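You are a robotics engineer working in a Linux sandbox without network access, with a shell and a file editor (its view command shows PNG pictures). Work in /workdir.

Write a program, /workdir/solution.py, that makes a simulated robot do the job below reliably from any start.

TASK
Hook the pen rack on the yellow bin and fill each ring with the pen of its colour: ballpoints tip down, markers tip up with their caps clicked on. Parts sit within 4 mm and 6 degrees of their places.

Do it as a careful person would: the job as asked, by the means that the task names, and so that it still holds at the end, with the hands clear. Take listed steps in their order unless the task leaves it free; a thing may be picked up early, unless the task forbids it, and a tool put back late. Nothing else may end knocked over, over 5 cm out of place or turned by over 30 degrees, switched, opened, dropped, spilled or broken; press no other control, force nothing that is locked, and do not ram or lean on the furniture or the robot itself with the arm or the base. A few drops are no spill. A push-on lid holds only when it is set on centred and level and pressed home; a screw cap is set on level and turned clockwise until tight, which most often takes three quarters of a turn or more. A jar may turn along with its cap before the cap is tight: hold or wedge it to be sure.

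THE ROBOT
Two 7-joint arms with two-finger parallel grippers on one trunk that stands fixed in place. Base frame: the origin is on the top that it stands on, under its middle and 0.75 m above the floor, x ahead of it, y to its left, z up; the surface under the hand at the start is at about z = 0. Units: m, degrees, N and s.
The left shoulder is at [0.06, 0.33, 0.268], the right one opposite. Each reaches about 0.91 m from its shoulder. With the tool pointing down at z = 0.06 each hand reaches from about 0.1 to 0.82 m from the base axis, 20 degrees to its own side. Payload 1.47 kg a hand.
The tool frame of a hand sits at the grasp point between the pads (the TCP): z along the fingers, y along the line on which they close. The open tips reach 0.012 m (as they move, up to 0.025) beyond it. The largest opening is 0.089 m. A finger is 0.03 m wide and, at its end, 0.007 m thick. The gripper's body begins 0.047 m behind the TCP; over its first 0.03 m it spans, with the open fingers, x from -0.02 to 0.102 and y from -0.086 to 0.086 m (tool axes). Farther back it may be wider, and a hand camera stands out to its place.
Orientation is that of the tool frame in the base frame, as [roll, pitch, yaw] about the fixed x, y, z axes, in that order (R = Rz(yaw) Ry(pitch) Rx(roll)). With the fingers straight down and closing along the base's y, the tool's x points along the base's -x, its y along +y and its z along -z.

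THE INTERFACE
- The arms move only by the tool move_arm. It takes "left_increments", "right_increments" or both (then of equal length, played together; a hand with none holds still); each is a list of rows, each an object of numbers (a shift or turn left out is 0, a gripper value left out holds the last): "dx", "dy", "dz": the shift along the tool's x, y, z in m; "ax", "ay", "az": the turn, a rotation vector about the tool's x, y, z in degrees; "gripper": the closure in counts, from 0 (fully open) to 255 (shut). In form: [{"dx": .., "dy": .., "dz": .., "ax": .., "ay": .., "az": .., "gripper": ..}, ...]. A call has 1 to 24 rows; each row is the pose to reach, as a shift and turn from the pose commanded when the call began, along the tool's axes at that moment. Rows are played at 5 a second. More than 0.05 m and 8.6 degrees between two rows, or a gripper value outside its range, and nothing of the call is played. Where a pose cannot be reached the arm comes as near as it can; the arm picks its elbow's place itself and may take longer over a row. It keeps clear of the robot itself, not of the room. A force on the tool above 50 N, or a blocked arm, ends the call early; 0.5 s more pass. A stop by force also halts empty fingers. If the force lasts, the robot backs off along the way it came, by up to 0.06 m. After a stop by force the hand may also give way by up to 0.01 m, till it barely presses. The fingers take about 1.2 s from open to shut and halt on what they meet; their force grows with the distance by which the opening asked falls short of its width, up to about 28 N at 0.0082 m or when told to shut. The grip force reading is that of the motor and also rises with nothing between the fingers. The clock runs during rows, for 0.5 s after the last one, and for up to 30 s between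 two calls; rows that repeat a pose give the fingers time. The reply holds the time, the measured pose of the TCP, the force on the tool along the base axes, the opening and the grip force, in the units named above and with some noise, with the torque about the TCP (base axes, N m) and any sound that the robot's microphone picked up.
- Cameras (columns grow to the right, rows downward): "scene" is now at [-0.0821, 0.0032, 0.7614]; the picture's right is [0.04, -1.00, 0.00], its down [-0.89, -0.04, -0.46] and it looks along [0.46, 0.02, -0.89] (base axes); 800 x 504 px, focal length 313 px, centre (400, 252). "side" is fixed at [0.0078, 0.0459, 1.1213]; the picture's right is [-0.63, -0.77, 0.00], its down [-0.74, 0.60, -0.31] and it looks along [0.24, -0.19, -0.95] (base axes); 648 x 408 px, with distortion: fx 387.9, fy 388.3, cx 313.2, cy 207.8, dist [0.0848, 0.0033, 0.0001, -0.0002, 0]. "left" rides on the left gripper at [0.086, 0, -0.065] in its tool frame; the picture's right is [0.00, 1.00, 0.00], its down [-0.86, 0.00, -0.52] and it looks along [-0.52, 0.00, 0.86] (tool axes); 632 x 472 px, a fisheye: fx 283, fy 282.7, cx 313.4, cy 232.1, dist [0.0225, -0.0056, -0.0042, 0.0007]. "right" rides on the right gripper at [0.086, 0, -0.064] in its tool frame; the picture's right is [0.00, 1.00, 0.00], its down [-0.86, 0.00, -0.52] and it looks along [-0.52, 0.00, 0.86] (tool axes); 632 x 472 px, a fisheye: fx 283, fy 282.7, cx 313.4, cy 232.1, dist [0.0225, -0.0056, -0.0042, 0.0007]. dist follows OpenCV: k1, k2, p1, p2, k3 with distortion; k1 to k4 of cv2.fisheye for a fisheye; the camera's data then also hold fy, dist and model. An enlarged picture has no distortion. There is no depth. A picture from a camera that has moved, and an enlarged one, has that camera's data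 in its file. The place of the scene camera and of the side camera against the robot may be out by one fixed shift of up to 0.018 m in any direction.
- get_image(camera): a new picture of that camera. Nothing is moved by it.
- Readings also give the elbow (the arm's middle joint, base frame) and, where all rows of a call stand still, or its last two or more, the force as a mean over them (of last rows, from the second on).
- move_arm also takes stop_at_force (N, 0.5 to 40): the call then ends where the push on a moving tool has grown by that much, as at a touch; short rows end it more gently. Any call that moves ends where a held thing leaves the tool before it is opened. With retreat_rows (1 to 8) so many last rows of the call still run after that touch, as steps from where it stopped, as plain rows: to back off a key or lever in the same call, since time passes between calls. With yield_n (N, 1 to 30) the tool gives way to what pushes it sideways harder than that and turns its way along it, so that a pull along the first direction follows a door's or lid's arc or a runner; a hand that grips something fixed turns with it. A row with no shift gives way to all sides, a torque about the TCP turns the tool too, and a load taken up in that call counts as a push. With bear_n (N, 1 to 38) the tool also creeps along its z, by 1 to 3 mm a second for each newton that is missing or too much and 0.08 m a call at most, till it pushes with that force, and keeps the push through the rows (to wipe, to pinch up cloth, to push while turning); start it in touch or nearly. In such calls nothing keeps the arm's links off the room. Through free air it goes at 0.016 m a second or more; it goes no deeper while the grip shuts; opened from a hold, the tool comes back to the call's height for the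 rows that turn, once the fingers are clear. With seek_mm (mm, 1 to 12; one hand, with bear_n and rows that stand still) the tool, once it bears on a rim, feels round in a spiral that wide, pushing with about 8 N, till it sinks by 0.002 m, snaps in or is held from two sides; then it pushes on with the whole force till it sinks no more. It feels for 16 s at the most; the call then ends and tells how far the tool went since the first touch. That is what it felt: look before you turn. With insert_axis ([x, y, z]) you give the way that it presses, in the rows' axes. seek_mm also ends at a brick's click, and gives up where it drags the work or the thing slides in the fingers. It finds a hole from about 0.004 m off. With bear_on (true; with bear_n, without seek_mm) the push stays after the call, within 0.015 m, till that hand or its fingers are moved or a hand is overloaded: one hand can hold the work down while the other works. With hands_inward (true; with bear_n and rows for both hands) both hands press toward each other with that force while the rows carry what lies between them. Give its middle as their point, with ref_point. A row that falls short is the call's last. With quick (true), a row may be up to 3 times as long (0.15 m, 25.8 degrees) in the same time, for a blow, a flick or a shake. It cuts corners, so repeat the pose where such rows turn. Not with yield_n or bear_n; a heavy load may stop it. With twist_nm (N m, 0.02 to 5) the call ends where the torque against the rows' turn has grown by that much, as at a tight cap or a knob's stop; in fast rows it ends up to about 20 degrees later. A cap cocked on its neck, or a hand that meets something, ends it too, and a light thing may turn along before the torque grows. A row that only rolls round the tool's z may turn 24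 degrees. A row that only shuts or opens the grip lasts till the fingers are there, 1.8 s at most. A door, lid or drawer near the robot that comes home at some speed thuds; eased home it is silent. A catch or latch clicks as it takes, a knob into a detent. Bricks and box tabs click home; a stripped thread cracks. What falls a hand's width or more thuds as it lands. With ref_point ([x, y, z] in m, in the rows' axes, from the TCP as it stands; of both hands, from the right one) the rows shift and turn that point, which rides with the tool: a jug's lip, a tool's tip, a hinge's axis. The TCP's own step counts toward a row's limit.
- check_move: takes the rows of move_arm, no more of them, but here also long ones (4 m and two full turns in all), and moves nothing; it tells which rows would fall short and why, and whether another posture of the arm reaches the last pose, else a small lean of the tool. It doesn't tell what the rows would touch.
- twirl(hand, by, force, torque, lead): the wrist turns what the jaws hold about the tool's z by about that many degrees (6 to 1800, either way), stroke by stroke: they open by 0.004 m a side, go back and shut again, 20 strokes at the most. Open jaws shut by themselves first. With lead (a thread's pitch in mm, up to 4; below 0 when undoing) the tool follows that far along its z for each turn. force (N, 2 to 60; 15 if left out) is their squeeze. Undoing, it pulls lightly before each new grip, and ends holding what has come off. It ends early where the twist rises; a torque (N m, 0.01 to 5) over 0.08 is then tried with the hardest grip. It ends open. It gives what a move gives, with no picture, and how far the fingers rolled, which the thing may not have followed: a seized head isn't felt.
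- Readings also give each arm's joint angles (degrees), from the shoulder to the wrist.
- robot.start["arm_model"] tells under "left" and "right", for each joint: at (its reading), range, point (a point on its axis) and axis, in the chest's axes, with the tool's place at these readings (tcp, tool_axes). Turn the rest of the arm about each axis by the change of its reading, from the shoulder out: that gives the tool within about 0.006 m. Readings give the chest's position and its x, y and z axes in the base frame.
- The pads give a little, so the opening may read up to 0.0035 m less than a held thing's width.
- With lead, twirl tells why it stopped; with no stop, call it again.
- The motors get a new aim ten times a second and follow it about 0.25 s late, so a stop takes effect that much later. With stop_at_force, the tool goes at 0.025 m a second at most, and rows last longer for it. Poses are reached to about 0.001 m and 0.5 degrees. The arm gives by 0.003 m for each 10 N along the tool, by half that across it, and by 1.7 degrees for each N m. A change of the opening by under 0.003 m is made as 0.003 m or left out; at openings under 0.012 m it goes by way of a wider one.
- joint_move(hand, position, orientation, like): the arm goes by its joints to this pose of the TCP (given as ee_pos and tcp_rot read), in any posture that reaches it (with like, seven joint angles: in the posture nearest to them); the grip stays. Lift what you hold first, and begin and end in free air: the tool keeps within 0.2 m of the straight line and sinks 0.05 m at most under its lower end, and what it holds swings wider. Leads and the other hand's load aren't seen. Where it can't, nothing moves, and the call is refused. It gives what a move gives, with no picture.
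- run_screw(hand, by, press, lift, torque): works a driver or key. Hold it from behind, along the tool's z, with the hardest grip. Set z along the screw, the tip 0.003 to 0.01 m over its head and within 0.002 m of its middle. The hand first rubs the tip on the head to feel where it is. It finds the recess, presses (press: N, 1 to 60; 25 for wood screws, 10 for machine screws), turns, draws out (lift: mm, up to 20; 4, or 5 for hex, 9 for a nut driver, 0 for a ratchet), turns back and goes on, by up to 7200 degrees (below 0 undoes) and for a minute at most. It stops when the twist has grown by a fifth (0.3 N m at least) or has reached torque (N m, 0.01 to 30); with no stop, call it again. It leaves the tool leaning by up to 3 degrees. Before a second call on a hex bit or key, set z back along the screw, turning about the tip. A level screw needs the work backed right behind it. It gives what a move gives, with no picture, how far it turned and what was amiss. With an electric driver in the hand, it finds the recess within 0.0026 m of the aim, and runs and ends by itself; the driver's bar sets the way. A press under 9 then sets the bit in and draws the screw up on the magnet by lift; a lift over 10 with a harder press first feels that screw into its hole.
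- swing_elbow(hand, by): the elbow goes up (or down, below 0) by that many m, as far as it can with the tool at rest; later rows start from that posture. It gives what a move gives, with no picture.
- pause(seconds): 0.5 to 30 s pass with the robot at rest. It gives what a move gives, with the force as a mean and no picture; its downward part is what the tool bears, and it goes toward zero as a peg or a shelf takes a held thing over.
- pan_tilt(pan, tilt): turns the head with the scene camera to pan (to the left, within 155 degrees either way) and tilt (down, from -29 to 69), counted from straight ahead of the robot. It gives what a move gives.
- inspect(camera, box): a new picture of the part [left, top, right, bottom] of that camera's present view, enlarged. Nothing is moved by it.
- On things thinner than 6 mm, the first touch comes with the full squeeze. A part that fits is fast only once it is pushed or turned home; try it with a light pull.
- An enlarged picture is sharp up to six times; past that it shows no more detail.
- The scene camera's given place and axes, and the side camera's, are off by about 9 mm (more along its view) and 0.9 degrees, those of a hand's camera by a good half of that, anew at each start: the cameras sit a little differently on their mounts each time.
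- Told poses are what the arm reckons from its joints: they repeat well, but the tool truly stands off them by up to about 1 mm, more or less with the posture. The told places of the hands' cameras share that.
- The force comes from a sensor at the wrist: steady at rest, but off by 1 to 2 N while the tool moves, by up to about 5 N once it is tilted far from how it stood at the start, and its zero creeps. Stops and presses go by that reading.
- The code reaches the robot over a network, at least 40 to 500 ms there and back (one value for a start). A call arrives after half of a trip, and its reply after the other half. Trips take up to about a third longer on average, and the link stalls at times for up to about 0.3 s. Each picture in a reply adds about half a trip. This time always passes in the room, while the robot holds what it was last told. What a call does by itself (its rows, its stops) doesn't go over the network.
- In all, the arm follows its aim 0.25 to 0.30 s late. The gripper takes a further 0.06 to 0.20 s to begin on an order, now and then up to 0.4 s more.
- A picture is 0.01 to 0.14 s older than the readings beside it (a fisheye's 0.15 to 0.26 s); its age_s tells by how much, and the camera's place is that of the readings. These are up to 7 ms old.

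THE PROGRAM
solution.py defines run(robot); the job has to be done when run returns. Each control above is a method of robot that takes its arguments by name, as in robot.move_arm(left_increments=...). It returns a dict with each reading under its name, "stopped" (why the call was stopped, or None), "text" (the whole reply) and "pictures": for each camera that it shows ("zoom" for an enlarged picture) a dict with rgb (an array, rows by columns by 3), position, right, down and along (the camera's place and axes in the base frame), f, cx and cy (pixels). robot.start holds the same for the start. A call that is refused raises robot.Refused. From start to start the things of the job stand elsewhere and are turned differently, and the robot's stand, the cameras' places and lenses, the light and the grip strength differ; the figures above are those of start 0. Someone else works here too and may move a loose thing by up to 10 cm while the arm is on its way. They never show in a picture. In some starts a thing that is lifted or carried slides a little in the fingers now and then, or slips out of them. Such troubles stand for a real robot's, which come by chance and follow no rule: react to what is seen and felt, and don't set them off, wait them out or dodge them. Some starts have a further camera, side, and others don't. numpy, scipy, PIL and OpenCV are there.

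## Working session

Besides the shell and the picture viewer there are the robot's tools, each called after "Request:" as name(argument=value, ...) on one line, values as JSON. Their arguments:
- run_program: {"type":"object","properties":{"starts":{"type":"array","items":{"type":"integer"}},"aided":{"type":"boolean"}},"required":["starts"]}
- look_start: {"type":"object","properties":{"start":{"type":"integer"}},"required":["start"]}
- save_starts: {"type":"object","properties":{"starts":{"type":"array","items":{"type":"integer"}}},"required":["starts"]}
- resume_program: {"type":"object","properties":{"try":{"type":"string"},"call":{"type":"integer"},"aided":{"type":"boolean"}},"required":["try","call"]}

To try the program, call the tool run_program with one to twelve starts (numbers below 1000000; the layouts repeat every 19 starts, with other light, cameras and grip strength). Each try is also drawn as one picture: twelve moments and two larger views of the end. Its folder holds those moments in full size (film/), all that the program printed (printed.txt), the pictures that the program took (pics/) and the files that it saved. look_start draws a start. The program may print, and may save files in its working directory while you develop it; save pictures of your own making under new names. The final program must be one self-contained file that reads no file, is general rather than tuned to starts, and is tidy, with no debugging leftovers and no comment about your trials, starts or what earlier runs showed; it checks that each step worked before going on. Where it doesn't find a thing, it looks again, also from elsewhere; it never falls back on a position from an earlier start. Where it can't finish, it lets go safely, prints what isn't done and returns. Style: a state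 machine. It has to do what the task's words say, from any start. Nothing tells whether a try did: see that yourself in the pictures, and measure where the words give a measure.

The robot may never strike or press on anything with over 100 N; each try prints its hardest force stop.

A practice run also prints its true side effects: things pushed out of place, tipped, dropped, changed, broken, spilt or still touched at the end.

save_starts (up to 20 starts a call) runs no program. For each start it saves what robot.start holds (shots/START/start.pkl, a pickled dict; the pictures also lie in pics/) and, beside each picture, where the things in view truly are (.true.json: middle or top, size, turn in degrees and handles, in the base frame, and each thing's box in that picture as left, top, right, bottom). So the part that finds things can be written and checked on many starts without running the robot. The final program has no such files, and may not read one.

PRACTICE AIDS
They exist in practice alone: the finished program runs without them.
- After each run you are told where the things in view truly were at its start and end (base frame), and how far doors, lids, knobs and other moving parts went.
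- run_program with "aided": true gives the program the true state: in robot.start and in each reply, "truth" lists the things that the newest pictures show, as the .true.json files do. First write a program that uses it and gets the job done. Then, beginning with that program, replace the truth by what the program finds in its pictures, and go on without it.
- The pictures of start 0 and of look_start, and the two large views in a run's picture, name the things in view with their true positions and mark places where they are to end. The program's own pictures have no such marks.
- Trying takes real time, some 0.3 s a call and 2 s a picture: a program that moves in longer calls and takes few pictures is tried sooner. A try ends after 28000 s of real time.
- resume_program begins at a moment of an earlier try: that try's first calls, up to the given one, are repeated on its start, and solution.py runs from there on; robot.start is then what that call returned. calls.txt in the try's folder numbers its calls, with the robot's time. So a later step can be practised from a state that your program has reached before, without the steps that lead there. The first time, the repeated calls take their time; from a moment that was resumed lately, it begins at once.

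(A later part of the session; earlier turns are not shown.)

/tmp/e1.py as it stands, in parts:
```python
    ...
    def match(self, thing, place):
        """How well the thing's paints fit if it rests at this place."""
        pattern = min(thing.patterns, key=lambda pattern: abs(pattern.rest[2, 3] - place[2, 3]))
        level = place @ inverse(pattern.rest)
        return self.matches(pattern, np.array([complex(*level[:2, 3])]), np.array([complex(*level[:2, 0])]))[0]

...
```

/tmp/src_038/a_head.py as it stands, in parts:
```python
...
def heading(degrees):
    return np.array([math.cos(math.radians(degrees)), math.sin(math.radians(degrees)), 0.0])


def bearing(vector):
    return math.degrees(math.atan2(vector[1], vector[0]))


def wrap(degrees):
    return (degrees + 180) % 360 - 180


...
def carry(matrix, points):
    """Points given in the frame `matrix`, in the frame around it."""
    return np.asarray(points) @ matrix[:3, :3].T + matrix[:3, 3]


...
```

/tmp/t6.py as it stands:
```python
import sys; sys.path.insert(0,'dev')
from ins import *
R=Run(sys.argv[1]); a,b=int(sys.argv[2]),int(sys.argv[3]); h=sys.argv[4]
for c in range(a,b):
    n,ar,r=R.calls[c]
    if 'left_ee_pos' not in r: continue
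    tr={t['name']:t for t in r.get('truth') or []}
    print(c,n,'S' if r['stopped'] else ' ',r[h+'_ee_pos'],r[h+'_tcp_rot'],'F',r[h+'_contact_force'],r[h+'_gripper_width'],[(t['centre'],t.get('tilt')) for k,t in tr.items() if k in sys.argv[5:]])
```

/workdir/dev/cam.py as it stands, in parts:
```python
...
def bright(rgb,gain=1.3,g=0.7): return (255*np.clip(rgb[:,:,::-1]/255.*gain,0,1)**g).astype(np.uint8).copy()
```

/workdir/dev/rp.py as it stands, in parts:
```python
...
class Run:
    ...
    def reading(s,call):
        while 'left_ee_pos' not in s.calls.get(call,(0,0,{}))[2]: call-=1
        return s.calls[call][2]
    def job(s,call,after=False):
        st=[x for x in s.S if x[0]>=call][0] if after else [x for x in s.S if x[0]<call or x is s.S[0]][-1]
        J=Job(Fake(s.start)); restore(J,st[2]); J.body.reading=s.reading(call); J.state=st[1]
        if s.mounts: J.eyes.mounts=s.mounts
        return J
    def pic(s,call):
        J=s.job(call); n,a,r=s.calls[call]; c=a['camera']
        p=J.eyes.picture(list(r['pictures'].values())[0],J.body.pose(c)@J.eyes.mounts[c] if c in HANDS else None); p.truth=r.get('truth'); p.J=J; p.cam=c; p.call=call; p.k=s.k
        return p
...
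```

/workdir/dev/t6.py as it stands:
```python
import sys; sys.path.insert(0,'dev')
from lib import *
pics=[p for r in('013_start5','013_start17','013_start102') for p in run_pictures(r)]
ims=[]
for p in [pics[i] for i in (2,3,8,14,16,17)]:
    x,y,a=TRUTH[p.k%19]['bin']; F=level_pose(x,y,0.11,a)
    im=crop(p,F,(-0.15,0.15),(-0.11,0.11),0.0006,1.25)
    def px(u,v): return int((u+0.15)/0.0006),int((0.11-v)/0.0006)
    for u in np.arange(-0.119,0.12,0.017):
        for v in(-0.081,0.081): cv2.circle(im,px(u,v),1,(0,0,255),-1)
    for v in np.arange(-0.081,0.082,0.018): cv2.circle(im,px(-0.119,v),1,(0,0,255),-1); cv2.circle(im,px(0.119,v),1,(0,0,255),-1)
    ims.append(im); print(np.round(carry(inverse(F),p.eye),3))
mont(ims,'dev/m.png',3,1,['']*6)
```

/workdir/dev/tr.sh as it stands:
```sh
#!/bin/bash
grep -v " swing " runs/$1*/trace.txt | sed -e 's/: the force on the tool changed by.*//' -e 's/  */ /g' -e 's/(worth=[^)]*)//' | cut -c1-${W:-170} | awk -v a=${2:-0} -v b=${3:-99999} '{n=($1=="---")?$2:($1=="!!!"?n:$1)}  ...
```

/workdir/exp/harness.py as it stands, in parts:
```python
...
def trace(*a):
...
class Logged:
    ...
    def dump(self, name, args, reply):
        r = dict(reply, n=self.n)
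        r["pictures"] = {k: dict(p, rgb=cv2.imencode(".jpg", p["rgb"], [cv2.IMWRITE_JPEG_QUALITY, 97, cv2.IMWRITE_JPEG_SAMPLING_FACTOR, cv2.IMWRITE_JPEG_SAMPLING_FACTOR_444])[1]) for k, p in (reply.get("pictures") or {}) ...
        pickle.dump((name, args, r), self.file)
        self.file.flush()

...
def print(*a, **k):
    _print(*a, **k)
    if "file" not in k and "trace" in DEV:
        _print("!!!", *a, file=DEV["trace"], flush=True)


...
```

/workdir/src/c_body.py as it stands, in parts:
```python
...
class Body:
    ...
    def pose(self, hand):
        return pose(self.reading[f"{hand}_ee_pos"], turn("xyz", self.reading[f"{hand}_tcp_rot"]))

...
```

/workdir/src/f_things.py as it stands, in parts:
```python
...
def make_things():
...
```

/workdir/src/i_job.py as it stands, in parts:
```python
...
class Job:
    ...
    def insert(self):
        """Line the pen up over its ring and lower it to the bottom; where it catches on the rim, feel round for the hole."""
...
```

```bash
cd /workdir; W=200 dev/tr.sh 039_start321 360 392 | cut -c1-200; timeout 100 python3 /tmp/t6.py 039_start321 362 384 right;  W=200 dev/tr.sh 039_start321 338 351 | cut -c1-200
```

```text
 361 stopped stopped in row 6 (right hand)
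 361 touch 0.0003
--- 363 t=569 real=778,56,221M lift blue right
 363 lift 0.1994 [0. 0. 0.]
--- 364 t=572 real=781,57,221M bring blue right
 364 deliveries [(cost=1.3310 hand=right choice=-74.5856) (cost=1.4260 hand=right choice=-74.5856) (cost=1.4502 hand=right choice=-74.5856)]
 364 route 0.0300 2
--- 368 t=578 real=789,57,221M insert blue right
 370 rack <[ 500.6 -247.5 114. ] rv[ 0. 0. -44.6] yaw-44.6> 0.7711 0.8275
 370 hold <[ 1. 0.4 -0.4] rv[ 0. -0.4 0.3] yaw0.3> [0.7767 0.7794 0.7871]
 373 stopped stopped in row 5 (right hand)
!!! blue: the right hand stopped 14 mm and 0 degrees short
--- 373 t=584 real=797,57,221M recover blue right
--- 374 t=585 real=798,57,221M bring blue right
 374 deliveries [(cost=2.3024 hand=right choice=285.3839) (cost=2.4596 hand=right choice=285.3839) (cost=2.5786 hand=right choice=285.3839)]
 374 route 0.0300 2
--- 376 t=588 real=801,58,221M insert blue right
 378 rack <[ 500.7 -247.7 114. ] rv[ 0. 0. -44.7] yaw-44.7> 0.7209 0.9362
 378 hold <[ 0.1 0. -0.1] rv[ 0. -0. -0.] yaw-0.0> [0.7767 0.7756 0.7685]
 381 stopped stopped in row 5 (right hand)
!!! blue: the right hand stopped 17 mm and 0 degrees short
--- 381 t=593 real=809,58,221M recover blue right
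--- 382 t=595 real=811,58,221M bring blue right
 382 deliveries [(cost=3.3027 hand=right choice=-74.6523) (cost=3.6098 hand=right choice=-74.6523) (cost=5.2072 hand=right choice=-74.6523)]
 382 route 0.0300 2
--- 384 t=598 real=814,58,221M insert blue right
 386 rack <[ 500.3 -247.6 114. ] rv[ 0. 0. -44.6] yaw-44.6> 0.7803 0.9139
 386 hold <[ 0.2 -0.1 -0.4] rv[-0. 0.2 -0. ] yaw-0.0> [0.7621 0.7685 0.7761]
 389 stopped stopped in row 5 (right hand)
!!! blue: the right hand stopped 17 mm and 0 degrees short
--- 389 t=603 real=822,58,221M recover blue right
--- 390 t=605 real=825,58,221M bring blue right
 390 deliveries [(cost=4.2497 hand=right choice=285.4110) (cost=4.6639 hand=right choice=285.4110) (cost=4.9981 hand=right choice=285.4110)]
 390 route 0.0300 2
--- 392 t=608 real=828,59,221M insert blue right
362 move_arm   [0.3113, -0.0338, 0.0283] [180.0, 16.1, -126.8] F [0.2, 0.4, 0.0] 0.0236 []
363 move_arm   [0.3123, -0.0338, 0.0285] [180.0, 16.1, -126.8] F [0.6, 0.6, 0.0] 0.0104 []
364 move_arm   [0.2896, -0.0617, 0.1536] [180.0, 16.1, -126.8] F [0.6, 0.4, 0.0] 0.0104 []
365 joint_move   [0.4414, -0.0541, 0.2599] [163.4, 20.3, -159.4] F [0.0, 0.3, -0.7] 0.0104 []
366 joint_move   [0.587, -0.1148, 0.3433] [147.2, 14.0, 169.6] F [0.2, 0.6, -0.1] 0.0104 []
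367 joint_move   [0.598, -0.2668, 0.2493] [152.6, -34.4, 143.2] F [0.1, 0.6, 0.1] 0.0104 []
368 joint_move   [0.5691, -0.3843, 0.2282] [-180.0, -73.9, 105.5] F [-0.2, -0.3, 0.5] 0.0104 []
369 pause   [0.5693, -0.3838, 0.2281] [-179.8, -74.1, 105.3] F [0.2, 0.2, -0.1] 0.0104 []
371 move_arm   [0.5485, -0.3075, 0.2246] [-179.9, -74.0, 105.3] F [-0.4, -0.1, 0.2] 0.0104 []
372 move_arm   [0.5401, -0.2784, 0.2228] [-179.9, -74.1, 105.4] F [0.2, 0.1, -0.6] 0.0104 []
373 move_arm S [0.5407, -0.2777, 0.209] [179.0, -74.5, 106.4] F [0.2, 0.0, 0.8] 0.0104 []
374 move_arm   [0.5399, -0.2784, 0.2737] [179.0, -74.4, 106.4] F [0.2, 0.5, -0.5] 0.0104 []
375 joint_move   [0.5915, -0.3667, 0.2855] [-160.3, -79.6, 78.0] F [-0.2, 0.3, -0.3] 0.0104 []
376 joint_move   [0.5694, -0.3843, 0.2268] [178.8, -74.3, 106.7] F [-0.2, 0.5, 0.2] 0.0104 []
377 pause   [0.5693, -0.3842, 0.2265] [178.9, -74.4, 106.4] F [-0.1, 0.0, 0.0] 0.0104 []
379 move_arm   [0.5483, -0.3074, 0.2247] [178.8, -74.4, 106.5] F [0.1, 0.2, -0.2] 0.0104 []
380 move_arm   [0.5403, -0.2792, 0.222] [178.9, -74.4, 106.4] F [0.0, -0.1, -0.1] 0.0104 []
381 move_arm S [0.5403, -0.2779, 0.2121] [178.9, -74.4, 106.5] F [0.2, 0.3, 1.4] 0.0104 []
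382 move_arm   [0.5402, -0.2785, 0.2773] [178.8, -74.3, 106.6] F [0.0, 0.3, -0.3] 0.0104 []
383 joint_move   [0.588, -0.3998, 0.2599] [151.2, -70.9, 119.3] F [0.1, 0.3, -0.1] 0.0104 []
 340 rack <[ 499.9 -247. 114. ] rv[ 0. 0. -44.6] yaw-44.6> 0.7863 0.7167
 343 stopped stopped in row 18 (right hand)
 343 depth [-0.0009 0.001 0.0416] 0.0416
 343 depth [-0.0009 0.001 0.0416] 0.0416
 343 depth [-0.0009 0.001 0.0416] 0.0416
 343 depth [-0.0009 0.001 0.0416] 0.0416
--- 343 t=543 real=749,55,221M let_go white right
--- 348 t=549 real=758,55,221M check white right
 350 rack <[ 500.2 -247.8 114. ] rv[ 0. 0. -44.6] yaw-44.6> 0.7895 0.9278
 350 check <[-5.2 0.9 -1.9] rv[-0. -4.2 -2.3] yaw-2.3> 0.6552
--- 350 t=550 real=760,55,221M choose white right
--- 350 t=550 real=760,55,221M find blue right
--- 350 t=550 real=760,55,221M approach blue right
 350 sighting <[356.1 23.1 5.2] rv[ -0. -0. -128.] yaw-128.0> 0.6888 (np.float64(2.8328981595981944), 'right', 16)
 350 route 0.0300 2
```

```bash
cd /workdir; cat > /tmp/t11.py <<'E'
import sys,glob,os; sys.path.insert(0,'dev')
from rp import *
for d in sorted(glob.glob(sys.argv[1])):
    R=Run(os.path.basename(d))
    for c,(n,a,r) in R.calls.items():
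        if 'seek_mm' in a and 'text' in r:
            J=R.job(c+1,True); h=J.hand; p=R.reading(c-1); D=(np.array(r[h+'_ee_pos'])-p[h+'_ee_pos'])*1000
            print(R.k,c,J.thing.name,h,'az',round(wrap(J.azimuth-bearing(J.rack[:3,0]))),'S' if r['stopped'] else '-',round(r['time']-p['time'],1),'rack frame',np.round(D@J.rack[:3,:3],1),'out',round(D@heading(J.azimuth),1),'side',round(D@heading(J.azimuth+90),1),'M',p[h+'_moment'],R.reading(c-2)[h+'_moment'])
E
timeout 200 python3 /tmp/t11.py 'runs/03[89]_*' | grep -v "^30.*\(red\|white\|blue\|clear\)"; W=200 dev/tr.sh 039_start318 206 262 | cut -c1-170 | grep -v route
```

```text
303 94 black left az 141 S 10.5 rack frame [ -3.9   0.5 -42.2] out 3.4 side 2.0 M [-0.02, 0.03, -0.07] [0.04, -0.01, -0.05]
310 426 blue right az 0 S 4.0 rack frame [  1.6  -0.3 -24.8] out 1.6 side -0.3 M [0.0, 0.02, 0.08] [0.01, 0.02, 0.09]
313 79 black right az 29 S 7.2 rack frame [ -1.4   0.2 -42.3] out -1.1 side 0.9 M [0.05, 0.03, -0.04] [-0.03, -0.02, -0.01]
314 384 blue right az 0 S 5.7 rack frame [ -0.4  -2.1 -25.3] out -0.4 side -2.1 M [-0.03, 0.04, 0.07] [-0.03, 0.04, 0.07]
315 95 black right az -124 S 7.5 rack frame [  1.4   0.9 -42.2] out -1.5 side 0.7 M [-0.07, -0.11, 0.06] [-0.08, -0.12, 0.07]
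316 90 black left az 150 S 7.0 rack frame [ -1.7   2.1 -42.4] out 2.5 side -1.0 M [0.03, -0.02, -0.06] [0.03, -0.02, -0.14]
317 80 black right az -120 S 6.5 rack frame [ -2.4  -0.2 -42.4] out 1.4 side -2.0 M [0.02, 0.03, -0.02] [0.07, 0.06, -0.01]
319 322 white right az 0 S 7.3 rack frame [  1.3  -2.1 -25.1] out 1.3 side -2.1 M [-0.11, 0.0, -0.07] [-0.13, -0.01, -0.09]
322 83 black right az -9 S 10.7 rack frame [ -1.9  -0.5 -43. ] out -1.8 side -0.8 M [0.04, 0.0, -0.01] [0.0, -0.01, 0.0]
 206 rack <[380.5 -24.8 114. ] rv[ 0. 0. -89.2] yaw-89.2> 0.8264 0.9708
 206 check <[-1. -0.3 0.3] rv[-0. -0.1 0.9] yaw0.9> 0.9127
--- 206 t=332 real=510,34,225M choose purple right
--- 206 t=332 real=510,34,225M find orange cap right
--- 206 t=332 real=510,34,225M scout orange cap right
--- 218 t=347 real=531,37,225M find orange cap right
--- 218 t=347 real=531,37,225M approach orange cap right
 218 sighting <[ 243.7 -519.9 0. ] rv[ 15.7 -89. 15.7] yaw20.0> 0.9820 (np.float64(1.1187195223232225), 'right', 0)
--- 223 t=360 real=546,39,225M examine orange cap right
 227 rest <[ 229. -519.3 8.8] rv[0. 0. 0.6] yaw0.6> [0.8167 0.8167 0.8167 0.8167 0.7667 0.7667 0.7667 0.7833]
 227 rest <[ 243.3 -513.4 0. ] rv[ 0. -90. 0.] yaw0.0> [0.3167 0.3667 0.3333 0.3333]
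 227 match [1.0000 0.7448] -0.0167
 227 grip (kind=0 opening=0.0315 cost=0.3111) <[25. -1.3 18.4] rv[-176. -0. -0.] yaw0.0>
--- 227 t=364 real=554,40,225M grasp orange cap right
 230 stopped stopped in row 4 (right hand)
 230 touch 0.0051
!!! orange cap: the fingers came down on something
--- 230 t=371 real=559,40,225M recover orange cap right
--- 232 t=375 real=562,41,225M find orange cap right
--- 232 t=375 real=562,41,225M approach orange cap right
 232 sighting <[ 229. -519.3 8.8] rv[0. 0. 0.6] yaw0.6> 1.0000 (np.float64(1.818221559293716), 'right', 12)
--- 236 t=383 real=570,41,225M examine orange cap right
 240 rest <[ 242.5 -515.1 -0. ] rv[ 18.8 -88.6 18.8] yaw24.0> [0.6500 0.6500 0.6333 0.6500]
 240 rest <[ 227.4 -515.2 8.8] rv[0. 0. 0.] yaw0.0> [0.6167 0.8500 0.8667 0.8667 0.7000 0.8500 0.8333 0.8500]
 240 match [1.0000 1.0000] -0.0667
 240 grip (kind=12 opening=0.0315 cost=0.1785) <[29.1 0. 19.4] rv[179. 0. -18.8] yaw0.0>
--- 240 t=386 real=576,42,225M grasp orange cap right
 243 stopped stopped in row 2 (right hand)
 243 touch 0.0073
!!! orange cap: the fingers came down on something
--- 243 t=393 real=581,42,225M recover orange cap right
--- 245 t=396 real=585,42,225M find orange cap right
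--- 245 t=396 real=585,42,225M approach orange cap right
 245 sighting <[ 227.4 -515.2 8.8] rv[0. 0. 0.] yaw0.0> 1.0000 (np.float64(1.9347974418266596), 'right', 22)
--- 246 t=398 real=587,43,225M examine orange cap right
 250 rest <[ 263.8 -513.5 -0. ] rv[ 18.8 -88.6 18.8] yaw24.0> [0.7833 0.7333 0.7500 0.7500]
 250 rest <[ 264.4 -514.4 8.8] rv[ -0. -0. -175.4] yaw-175.4> [0.3667 0.5000 0.5167 0.4500 0.5000 0.5000 0.5000 0.4833]
 250 match [1.0000 1.0000] 0.0167
--- 250 t=402 real=595,44,225M find orange cap right
--- 250 t=402 real=595,44,225M approach orange cap right
 250 sighting <[ 246.1 -520.2 0. ] rv[ 18.8 -88.6 18.8] yaw24.0> 1.0144 (np.float64(2.28322386100303), 'right', -12)
--- 251 t=410 real=606,47,225M examine orange cap right
 255 rest <[ 251.3 -511.9 0. ] rv[ 12.6 -89.4 12.6] yaw16.0> [0.6833 0.6500 0.6667 0.6833]
 255 rest <[ 228.6 -512.1 8.8] rv[0. 0. 0.8] yaw0.8> [0.4333 0.7000 0.8000 0.7833 0.4167 0.7667 0.7667 0.8000]
 255 match [1.0000 1.0000] -0.0400
--- 255 t=413 real=613,48,225M find orange cap right
--- 255 t=413 real=613,48,225M approach orange cap right
 255 sighting <[ 228.6 -512.1 8.8] rv[0. 0. 0.8] yaw0.8> 1.0000 (np.float64(2.2688782354854), 'right', 22)
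--- 256 t=419 real=617,49,225M examine orange cap right
 260 rest <[ 260.2 -517.7 8.8] rv[ 0. 0. 179.9] yaw179.9> [0.5333 0.4833 0.5333 0.5167 0.4667 0.5167 0.5167 0.5000]
 260 rest <[ 271.1 -512.4 0. ] rv[ 25.1 -87.4 25.1] yaw32.0> [0.3667 0.4500 0.4667 0.4667]
 260 rest <[ 213.7 -529.5 0. ] rv[ 22. -88. 22.] yaw28.0> [0.2167 0.1167 0.1167 0.1167]
 260 match [0.9889 0.9276 0.5455] 0.2667
--- 260 t=422 real=624,50,225M find orange cap right
 260 look at [ 0.65 -0.45 0. ]
```

```bash
cd /workdir; cat > /tmp/t12.py <<'E'
import sys; sys.path.insert(0,'dev')
from rp import *
ims=[]
for name,c in (('039_start318',225),('039_start318',227),('039_start318',240),('038_start308',377)):
    R=Run(name); p=R.pic(c); im=bright(p.data['rgb'],1.2,0.8); s=330/im.shape[0]; ims.append(cv2.resize(im,None,fx=s,fy=s)[:,:480])
cv2.imwrite('/tmp/a.png',np.vstack([np.hstack([np.pad(i,((0,0),(0,480-i.shape[1]),(0,0))) for i in ims[k:k+2]]) for k in (0,2)]))
E
timeout 100 python3 /tmp/t12.py
```

```text
(no output)
```

View /tmp/a.png

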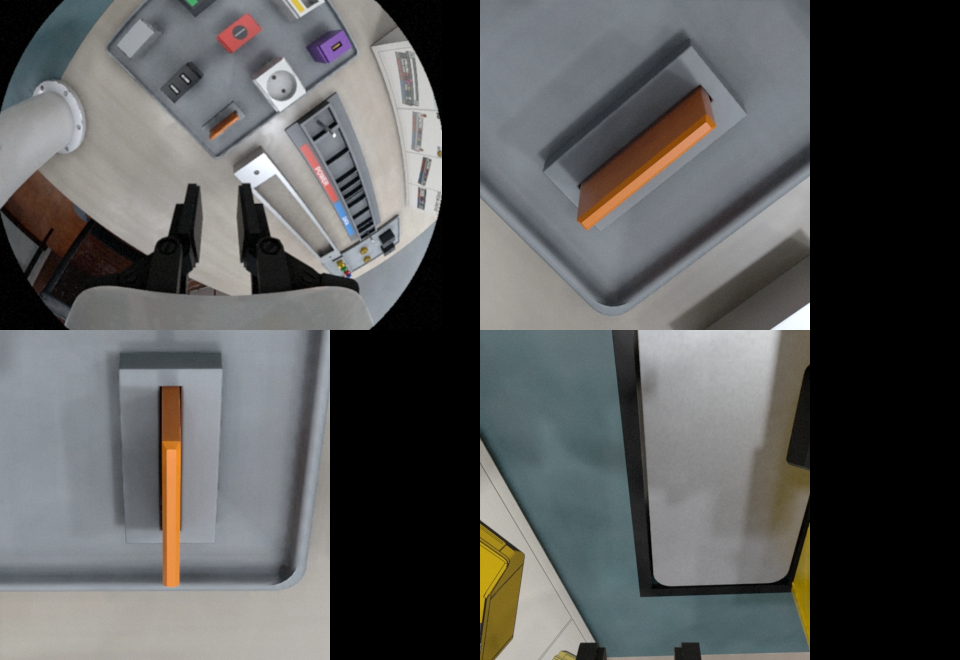

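```bash
cd /workdir; cat > dev/recs.py <<'E'
"""recs.py: every recognition of runs, with its picture, fitted pose and whether it led to a good grasp -> /tmp/recs.pkl"""
import sys,glob,os,re; sys.path.insert(0,'dev')
from rp import *
out=[]
for d in sorted(glob.glob('runs/03[3-9]_*')+glob.glob('runs/04*')):
    if not os.path.exists(d+'/trace.txt'): continue
    try: R=Run(os.path.basename(d))
    except Exception: continue
    L=open(d+'/trace.txt').read().split('\n'); name=None; rests=[]; recs=[]
    for l in L:
        p=l.split()
        if not p: continue
        if p[0]=='---':
            name=p[5]+(' cap' if len(p)>6 and p[6]=='cap' else ''); rests=[]
            if p[4] in('lift','drag','nudge') and recs and recs[-1]['name']==name:
                m=recs[-1]['mid']
                for r in recs:
                    if r['name']==name and np.linalg.norm(r['mid']-m)<0.02: r['true']=True
        elif p[1]=='rest':
            m=re.match(r'\s*(\d+) rest <\[(.*?)\] rv\[(.*?)\].*> \[(.*)\]',l)
            F=pose(np.array(m[2].split(),float)/1000,Rotation.from_rotvec(np.array(m[3].split(),float),degrees=True).as_matrix()); rests.append((max(map(float,m[4].split())),F,int(m[1])))
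        elif p[1]=='match' and rests:
            f,F,c=max(rests,key=lambda r:r[0]); recs.append(dict(run=R.name,call=c,name=name,found=f,pose=F,mid=carry(F,make_things()[name].middle),true=False,lack=float(p[-1])))
    out+=recs
pickle.dump(out,open('/tmp/recs.pkl','wb'))
for n in make_things():
    T=sorted(r['found'] for r in out if r['name']==n and r['true']); F=sorted(r['found'] for r in out if r['name']==n and not r['true'])
    if T: print(n,len(T),'true low',np.round(T[:7],2),'med',round(np.median(T),2),'| other',len(F),np.round(F[-8:],2))
E
timeout 550 python3 dev/recs.py
```

```text
rack 55 true low [0.94 0.94 0.94 0.95 0.95 0.95 0.95] med 0.97 | other 2 [0.94 0.97]
black 57 true low [0.76 0.78 0.78 0.78 0.78 0.79 0.8 ] med 0.87 | other 0 []
teal 59 true low [0.74 0.81 0.84 0.85 0.85 0.85 0.86] med 0.93 | other 0 []
orange 53 true low [0.74 0.77 0.81 0.82 0.84 0.86 0.86] med 0.93 | other 0 []
purple 50 true low [0.61 0.72 0.74 0.79 0.79 0.8  0.8 ] med 0.84 | other 10 [0.39 0.39 0.41 0.78 0.8  0.81 0.81 0.82]
orange cap 50 true low [0.97 0.97 0.98 0.98 0.98 0.98 1.  ] med 1.0 | other 20 [0.82 0.83 0.83 0.83 0.85 0.85 0.85 0.87]
purple cap 50 true low [0.93 0.93 0.97 0.97 0.97 0.97 0.97] med 1.0 | other 14 [0.62 0.62 0.67 1.   1.   1.   1.   1.  ]
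red 55 true low [0.58 0.65 0.65 0.66 0.68 0.68 0.68] med 0.74 | other 0 []
white 53 true low [0.64 0.69 0.7  0.74 0.75 0.76 0.77] med 0.85 | other 0 []
blue 58 true low [0.47 0.47 0.52 0.61 0.62 0.63 0.63] med 0.71 | other 0 []
clear 98 true low [0.53 0.58 0.59 0.59 0.59 0.6  0.6 ] med 0.71 | other 17 [0.39 0.47 0.48 0.48 0.48 0.5  0.61 0.69]
```

```bash
cd /workdir && wc -l src/* && cat src/a_head.py && cat src/h_moves.py
```

```text
    99 src/a_head.py
   117 src/b_arm.py
   304 src/c_body.py
   130 src/d_fit.py
    48 src/e_eyes.py
   256 src/f_things.py
   109 src/g_table.py
   124 src/h_moves.py
   755 src/i_job.py
  1942 total
"""Hook the pen rack on the yellow bin, stand each pen in the ring of its colour and cap the open markers."""
import copy
import itertools
import math
import time
from collections import Counter, namedtuple

import cv2
import numpy as np
from scipy.ndimage import gaussian_filter, gaussian_filter1d
from scipy.sparse.csgraph import dijkstra
from scipy.spatial import cKDTree
from scipy.spatial.transform import Rotation

HANDS = ("left", "right")
UP = np.array([0.0, 0.0, 1.0])


class Trouble(Exception):
    """A step did not work; the state machine decides how to go on."""


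class Refusal(Trouble):
    """The robot refused a call, and nothing moved."""


class NoWay(Trouble):
    """An arm could not get to where it was wanted; it rests in free air."""


# ---------------------------------------------------------------- geometry

def unit(vector):
    return np.asarray(vector, float) / np.linalg.norm(vector)


def heading(degrees):
    return np.array([math.cos(math.radians(degrees)), math.sin(math.radians(degrees)), 0.0])


def bearing(vector):
    return math.degrees(math.atan2(vector[1], vector[0]))


def wrap(degrees):
    return (degrees + 180) % 360 - 180


def turn(axis, degrees):
    return Rotation.from_euler(axis, degrees, degrees=True).as_matrix()


def roll_pitch_yaw(matrix):
    yaw = bearing(matrix[:3, 0])
    rest = turn("z", -yaw) @ matrix[:3, :3]
    return [math.degrees(math.atan2(-rest[1, 2], rest[1, 1])), math.degrees(math.atan2(-rest[2, 0], rest[0, 0])), yaw]


def pose(position, rotation=np.eye(3)):
    matrix = np.eye(4)
    matrix[:3, :3], matrix[:3, 3] = rotation, position
    return matrix


def level_pose(x, y, z, yaw):
    return pose([x, y, z], turn("z", yaw))


def shifted(matrix, shift):
    return pose(matrix[:3, 3] + shift, matrix[:3, :3])


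def carry(matrix, points):
    """Points given in the frame `matrix`, in the frame around it."""
    return np.asarray(points) @ matrix[:3, :3].T + matrix[:3, 3]


def carry_balls(matrix, balls):
    return np.c_[carry(matrix, balls[:, :3]), balls[:, 3]]


def inverse(matrix):
    return pose(-matrix[:3, :3].T @ matrix[:3, 3], matrix[:3, :3].T)


def gap(one, other):
    """Distance and angle between two poses."""
    angle = Rotation.from_matrix(one[:3, :3].T @ other[:3, :3]).magnitude()
    return np.linalg.norm(one[:3, 3] - other[:3, 3]), math.degrees(angle)


def fingers_down(yaw, lean=0.0):
    """Tool axes with the camera side toward `yaw` and the wrist leant that way by `lean`."""
    return turn("z", yaw) @ turn("y", lean) @ np.diag([1.0, -1.0, -1.0])


def standing(point, azimuth):
    """A frame on the point with its x axis up and its z axis toward the azimuth."""
    return pose(point, turn("z", azimuth + 180) @ turn("y", -90))


# ---------------------------------------------------------------- grips, and the paths that they take

# `tool` is the tool's pose in the thing's frame, `opening` the fingers' before they shut. Grips of one `kind` hold the thing alike.
Grip = namedtuple("Grip", "kind tool opening cost")
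OPEN_WIDER = 0.014
OPEN_BARELY = 0.006
TIP_GAP = 0.0006
HOVER = 0.008
CAP_SEAT = 0.102
NIB_END = 0.136
IN_RING = pose([0.035, 0, 0])
WALL_OPENING = 0.03
RAKE_OPENING = 0.02
RAKE_LENGTH = 0.045
RAKE_CORNER = pose([0.015, 0, fingertip_reach(RAKE_OPENING)])
GRIP_PLACES = {"marker": (0.081, 0.022, 0.105), "cap": (0.025,), "ballpoint": (0.067, 0.028)}
DETOURS = ("relay", "rake", "pinch")


def is_upright(place):
    return place[2, 0] > 0.7


def side_grip(thing, place, yaw, lean, roll, opening):
    """Across a thing that lies on the table, the tips just off the table. With no yaw, the camera is toward its upper end."""
    axes = turn("x", roll) @ fingers_down(yaw, lean)
    corner = 0.015 * abs(axes[2, 0]) + (opening / 2 + 0.007) * abs(axes[2, 1])
    depth = (thing.radius - TIP_GAP - corner) / -axes[2, 2]
    return pose([place, 0, 0] + axes[:, 2] * (depth - fingertip_reach(thing.width)), axes)


def rake(thing, side, lean):
    """The fingers set down edge-on beyond a lying thing, with the wrist leaning back over it."""
    aside = thing.radius / math.tan(math.radians(45 - lean / 2)) + 0.0015
    return pose([thing.length / 2, -side * aside, TIP_GAP - thing.radius], fingers_down(90 * side, lean)) @ inverse(RAKE_CORNER)


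def grips_for(thing, rest):
    """Sets of grips, the better ones first: those that may take the thing home, those that can only carry it to a
    better place, rakes that draw it out from beside something, and slanted pinches that lift it out from there."""
    opening = thing.width + OPEN_WIDER
    if thing.name == "rack":
        return [[Grip(yaw, pose([0, 0, 0.035], fingers_down(yaw)), opening, 0) for yaw in (90, -90)]]
    if is_upright(rest):
        pads = inverse(standing((0, 0, 0), 0)) @ pose([0, 0, 0.031])
        return [[Grip(lean, pads @ pose((0, 0, 0), fingers_down(yaw, lean)) @ pose([0, 0, -0.016]), opening, abs(lean) / 8)
                 for lean in leans for yaw in range(0, 360, 15)] for leans in ((0, 12, -12), (24, -24, 36))]
    slim = thing.sort == "ballpoint"
    leans, rolls, slants = ((0, 9, 16), (0, 3, -3), (7, -7, 12, -12)) if slim else ((0, 12, 22), (0, 4, -4, 9, -9), (14, -14, 20, -20))
    places, narrow = GRIP_PLACES[thing.sort], thing.width + OPEN_BARELY
    firm = [Grip(lean, side_grip(thing, places[0], 0, lean, roll, opening), opening, (lean / leans[-1]) ** 2 * 0.6 + abs(roll) / rolls[-2] * 0.7)
            for lean in leans for roll in rolls]
    ways = list(itertools.product(places, (0, 180), (0, leans[1], -leans[1])))
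    relays, pinches = ([Grip(kind, side_grip(thing, place, yaw, lean, roll, gape), gape, abs(roll) / slants[0] + abs(lean) / 20 + 10 * abs(place - places[0]))
                        for place, yaw, lean in ways for roll in angles]
                       for kind, angles, gape in (("relay", (0, *rolls[-2:]), opening), ("pinch", slants, narrow)))
    rakes = [Grip("rake", rake(thing, side, lean), RAKE_OPENING, abs(lean - 21) / 10) for side in (1, -1) for lean in (15, 18, 21, 24, 27)]
    return [firm, relays, rakes, pinches]


def pick_path(tool):
    """From the pose that looks at a thing down to the tool's pose on it."""
    return [tool @ pose([0, 0, -back]) for back in (0.13, 0.06, 0.028, 0)]


def rake_path(tool):
    """Along the table toward the side to which the hand leans, straightening it, and up."""
    yaw = bearing(tool[:3, 0])
    drawn = pose((tool @ RAKE_CORNER)[:3, 3] + RAKE_LENGTH * heading(yaw), fingers_down(yaw, 10)) @ inverse(RAKE_CORNER)
    return [drawn, shifted(drawn, 0.08 * UP)]


def grip_path(rest, grip):
    path = pick_path(rest @ grip.tool)
    if grip.kind != "rake":
        return path
    drawn, above = rake_path(path[-1])
    return [above, *path[1:], drawn, above]


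def grip_balls(grip, margin):
    """The hand as it goes in for a grip, with a margin round all but the fingers. A rake may brush what is beside it."""
    balls = gripper_balls(grip.opening)
    balls[:, 3] += np.where(balls[:, 2] < -0.03, margin, -0.003 * (grip.kind == "rake"))
    return balls


def wall_paths(place):
    """Ways down onto the bin's side walls, ahead of the rack."""
    return [pick_path(place @ pose([along, side * 0.0755, 0.11], fingers_down(0))) for along in (0.045, 0.06) for side in (1, -1)]


def hook_path(seat, held):
    """The tool's poses: over the bin's front, where the camera sees its back, over the seat, and with the rack home."""
    return [seat @ pose(shift) @ inverse(held) for shift in ((0.12, 0, 0.075), (0.009, 0, 0.065), (0, 0, 0))]


def ring_path(hole, azimuth, held):
    """The tool's poses: looking at the rack, on to above the ring, just over it, and with the pen home."""
    stops = ((0.11, 0.04), (0.03, 0.038), (0, 0.036), (0, HOVER), (0, -Rack.depth))
    return [standing(hole + out * heading(azimuth) + up * UP, azimuth) @ inverse(held) for out, up in stops]


def cap_path(marker, azimuth, held):
    """The tool's poses: looking at a standing marker, high over it, just over its nib, and with the cap home."""
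    high, low, home = (standing(carry(marker, (place, 0, 0)), azimuth) @ inverse(held) for place in (0.2, 0.15, CAP_SEAT))
    return [shifted(high, high[:3, 2] * [-0.1, -0.1, 0]), high, low, home]


def way_out(tool, thing):
    """The tool's poses as the open fingers leave a thing that is home. From a ballpoint they dip at first, under its clip."""
    if tool[2, 2] < -0.7:
        return [shifted(tool, UP * up) for up in (0.03, 0.09)]
    stops = ((0.014, -0.0015), (0.026, 0.014), (0.11, 0.06)) if thing.sort == "ballpoint" else ((0.022, 0.014), (0.11, 0.06))
    return [shifted(tool, back * heading(bearing(-tool[:3, 2])) + up * UP) for back, up in stops]


def in_pads(planned, reached, rest):
    """The thing's pose in the tool's frame once the pads have centred it and squared it up."""
    miss = inverse(planned) @ reached
    pitch = Rotation.from_matrix(miss[:3, :3]).as_rotvec(degrees=True)[1]
    return inverse(planned @ pose(miss[:3, 3] * [1, 0, 1], turn("y", pitch))) @ rest
```

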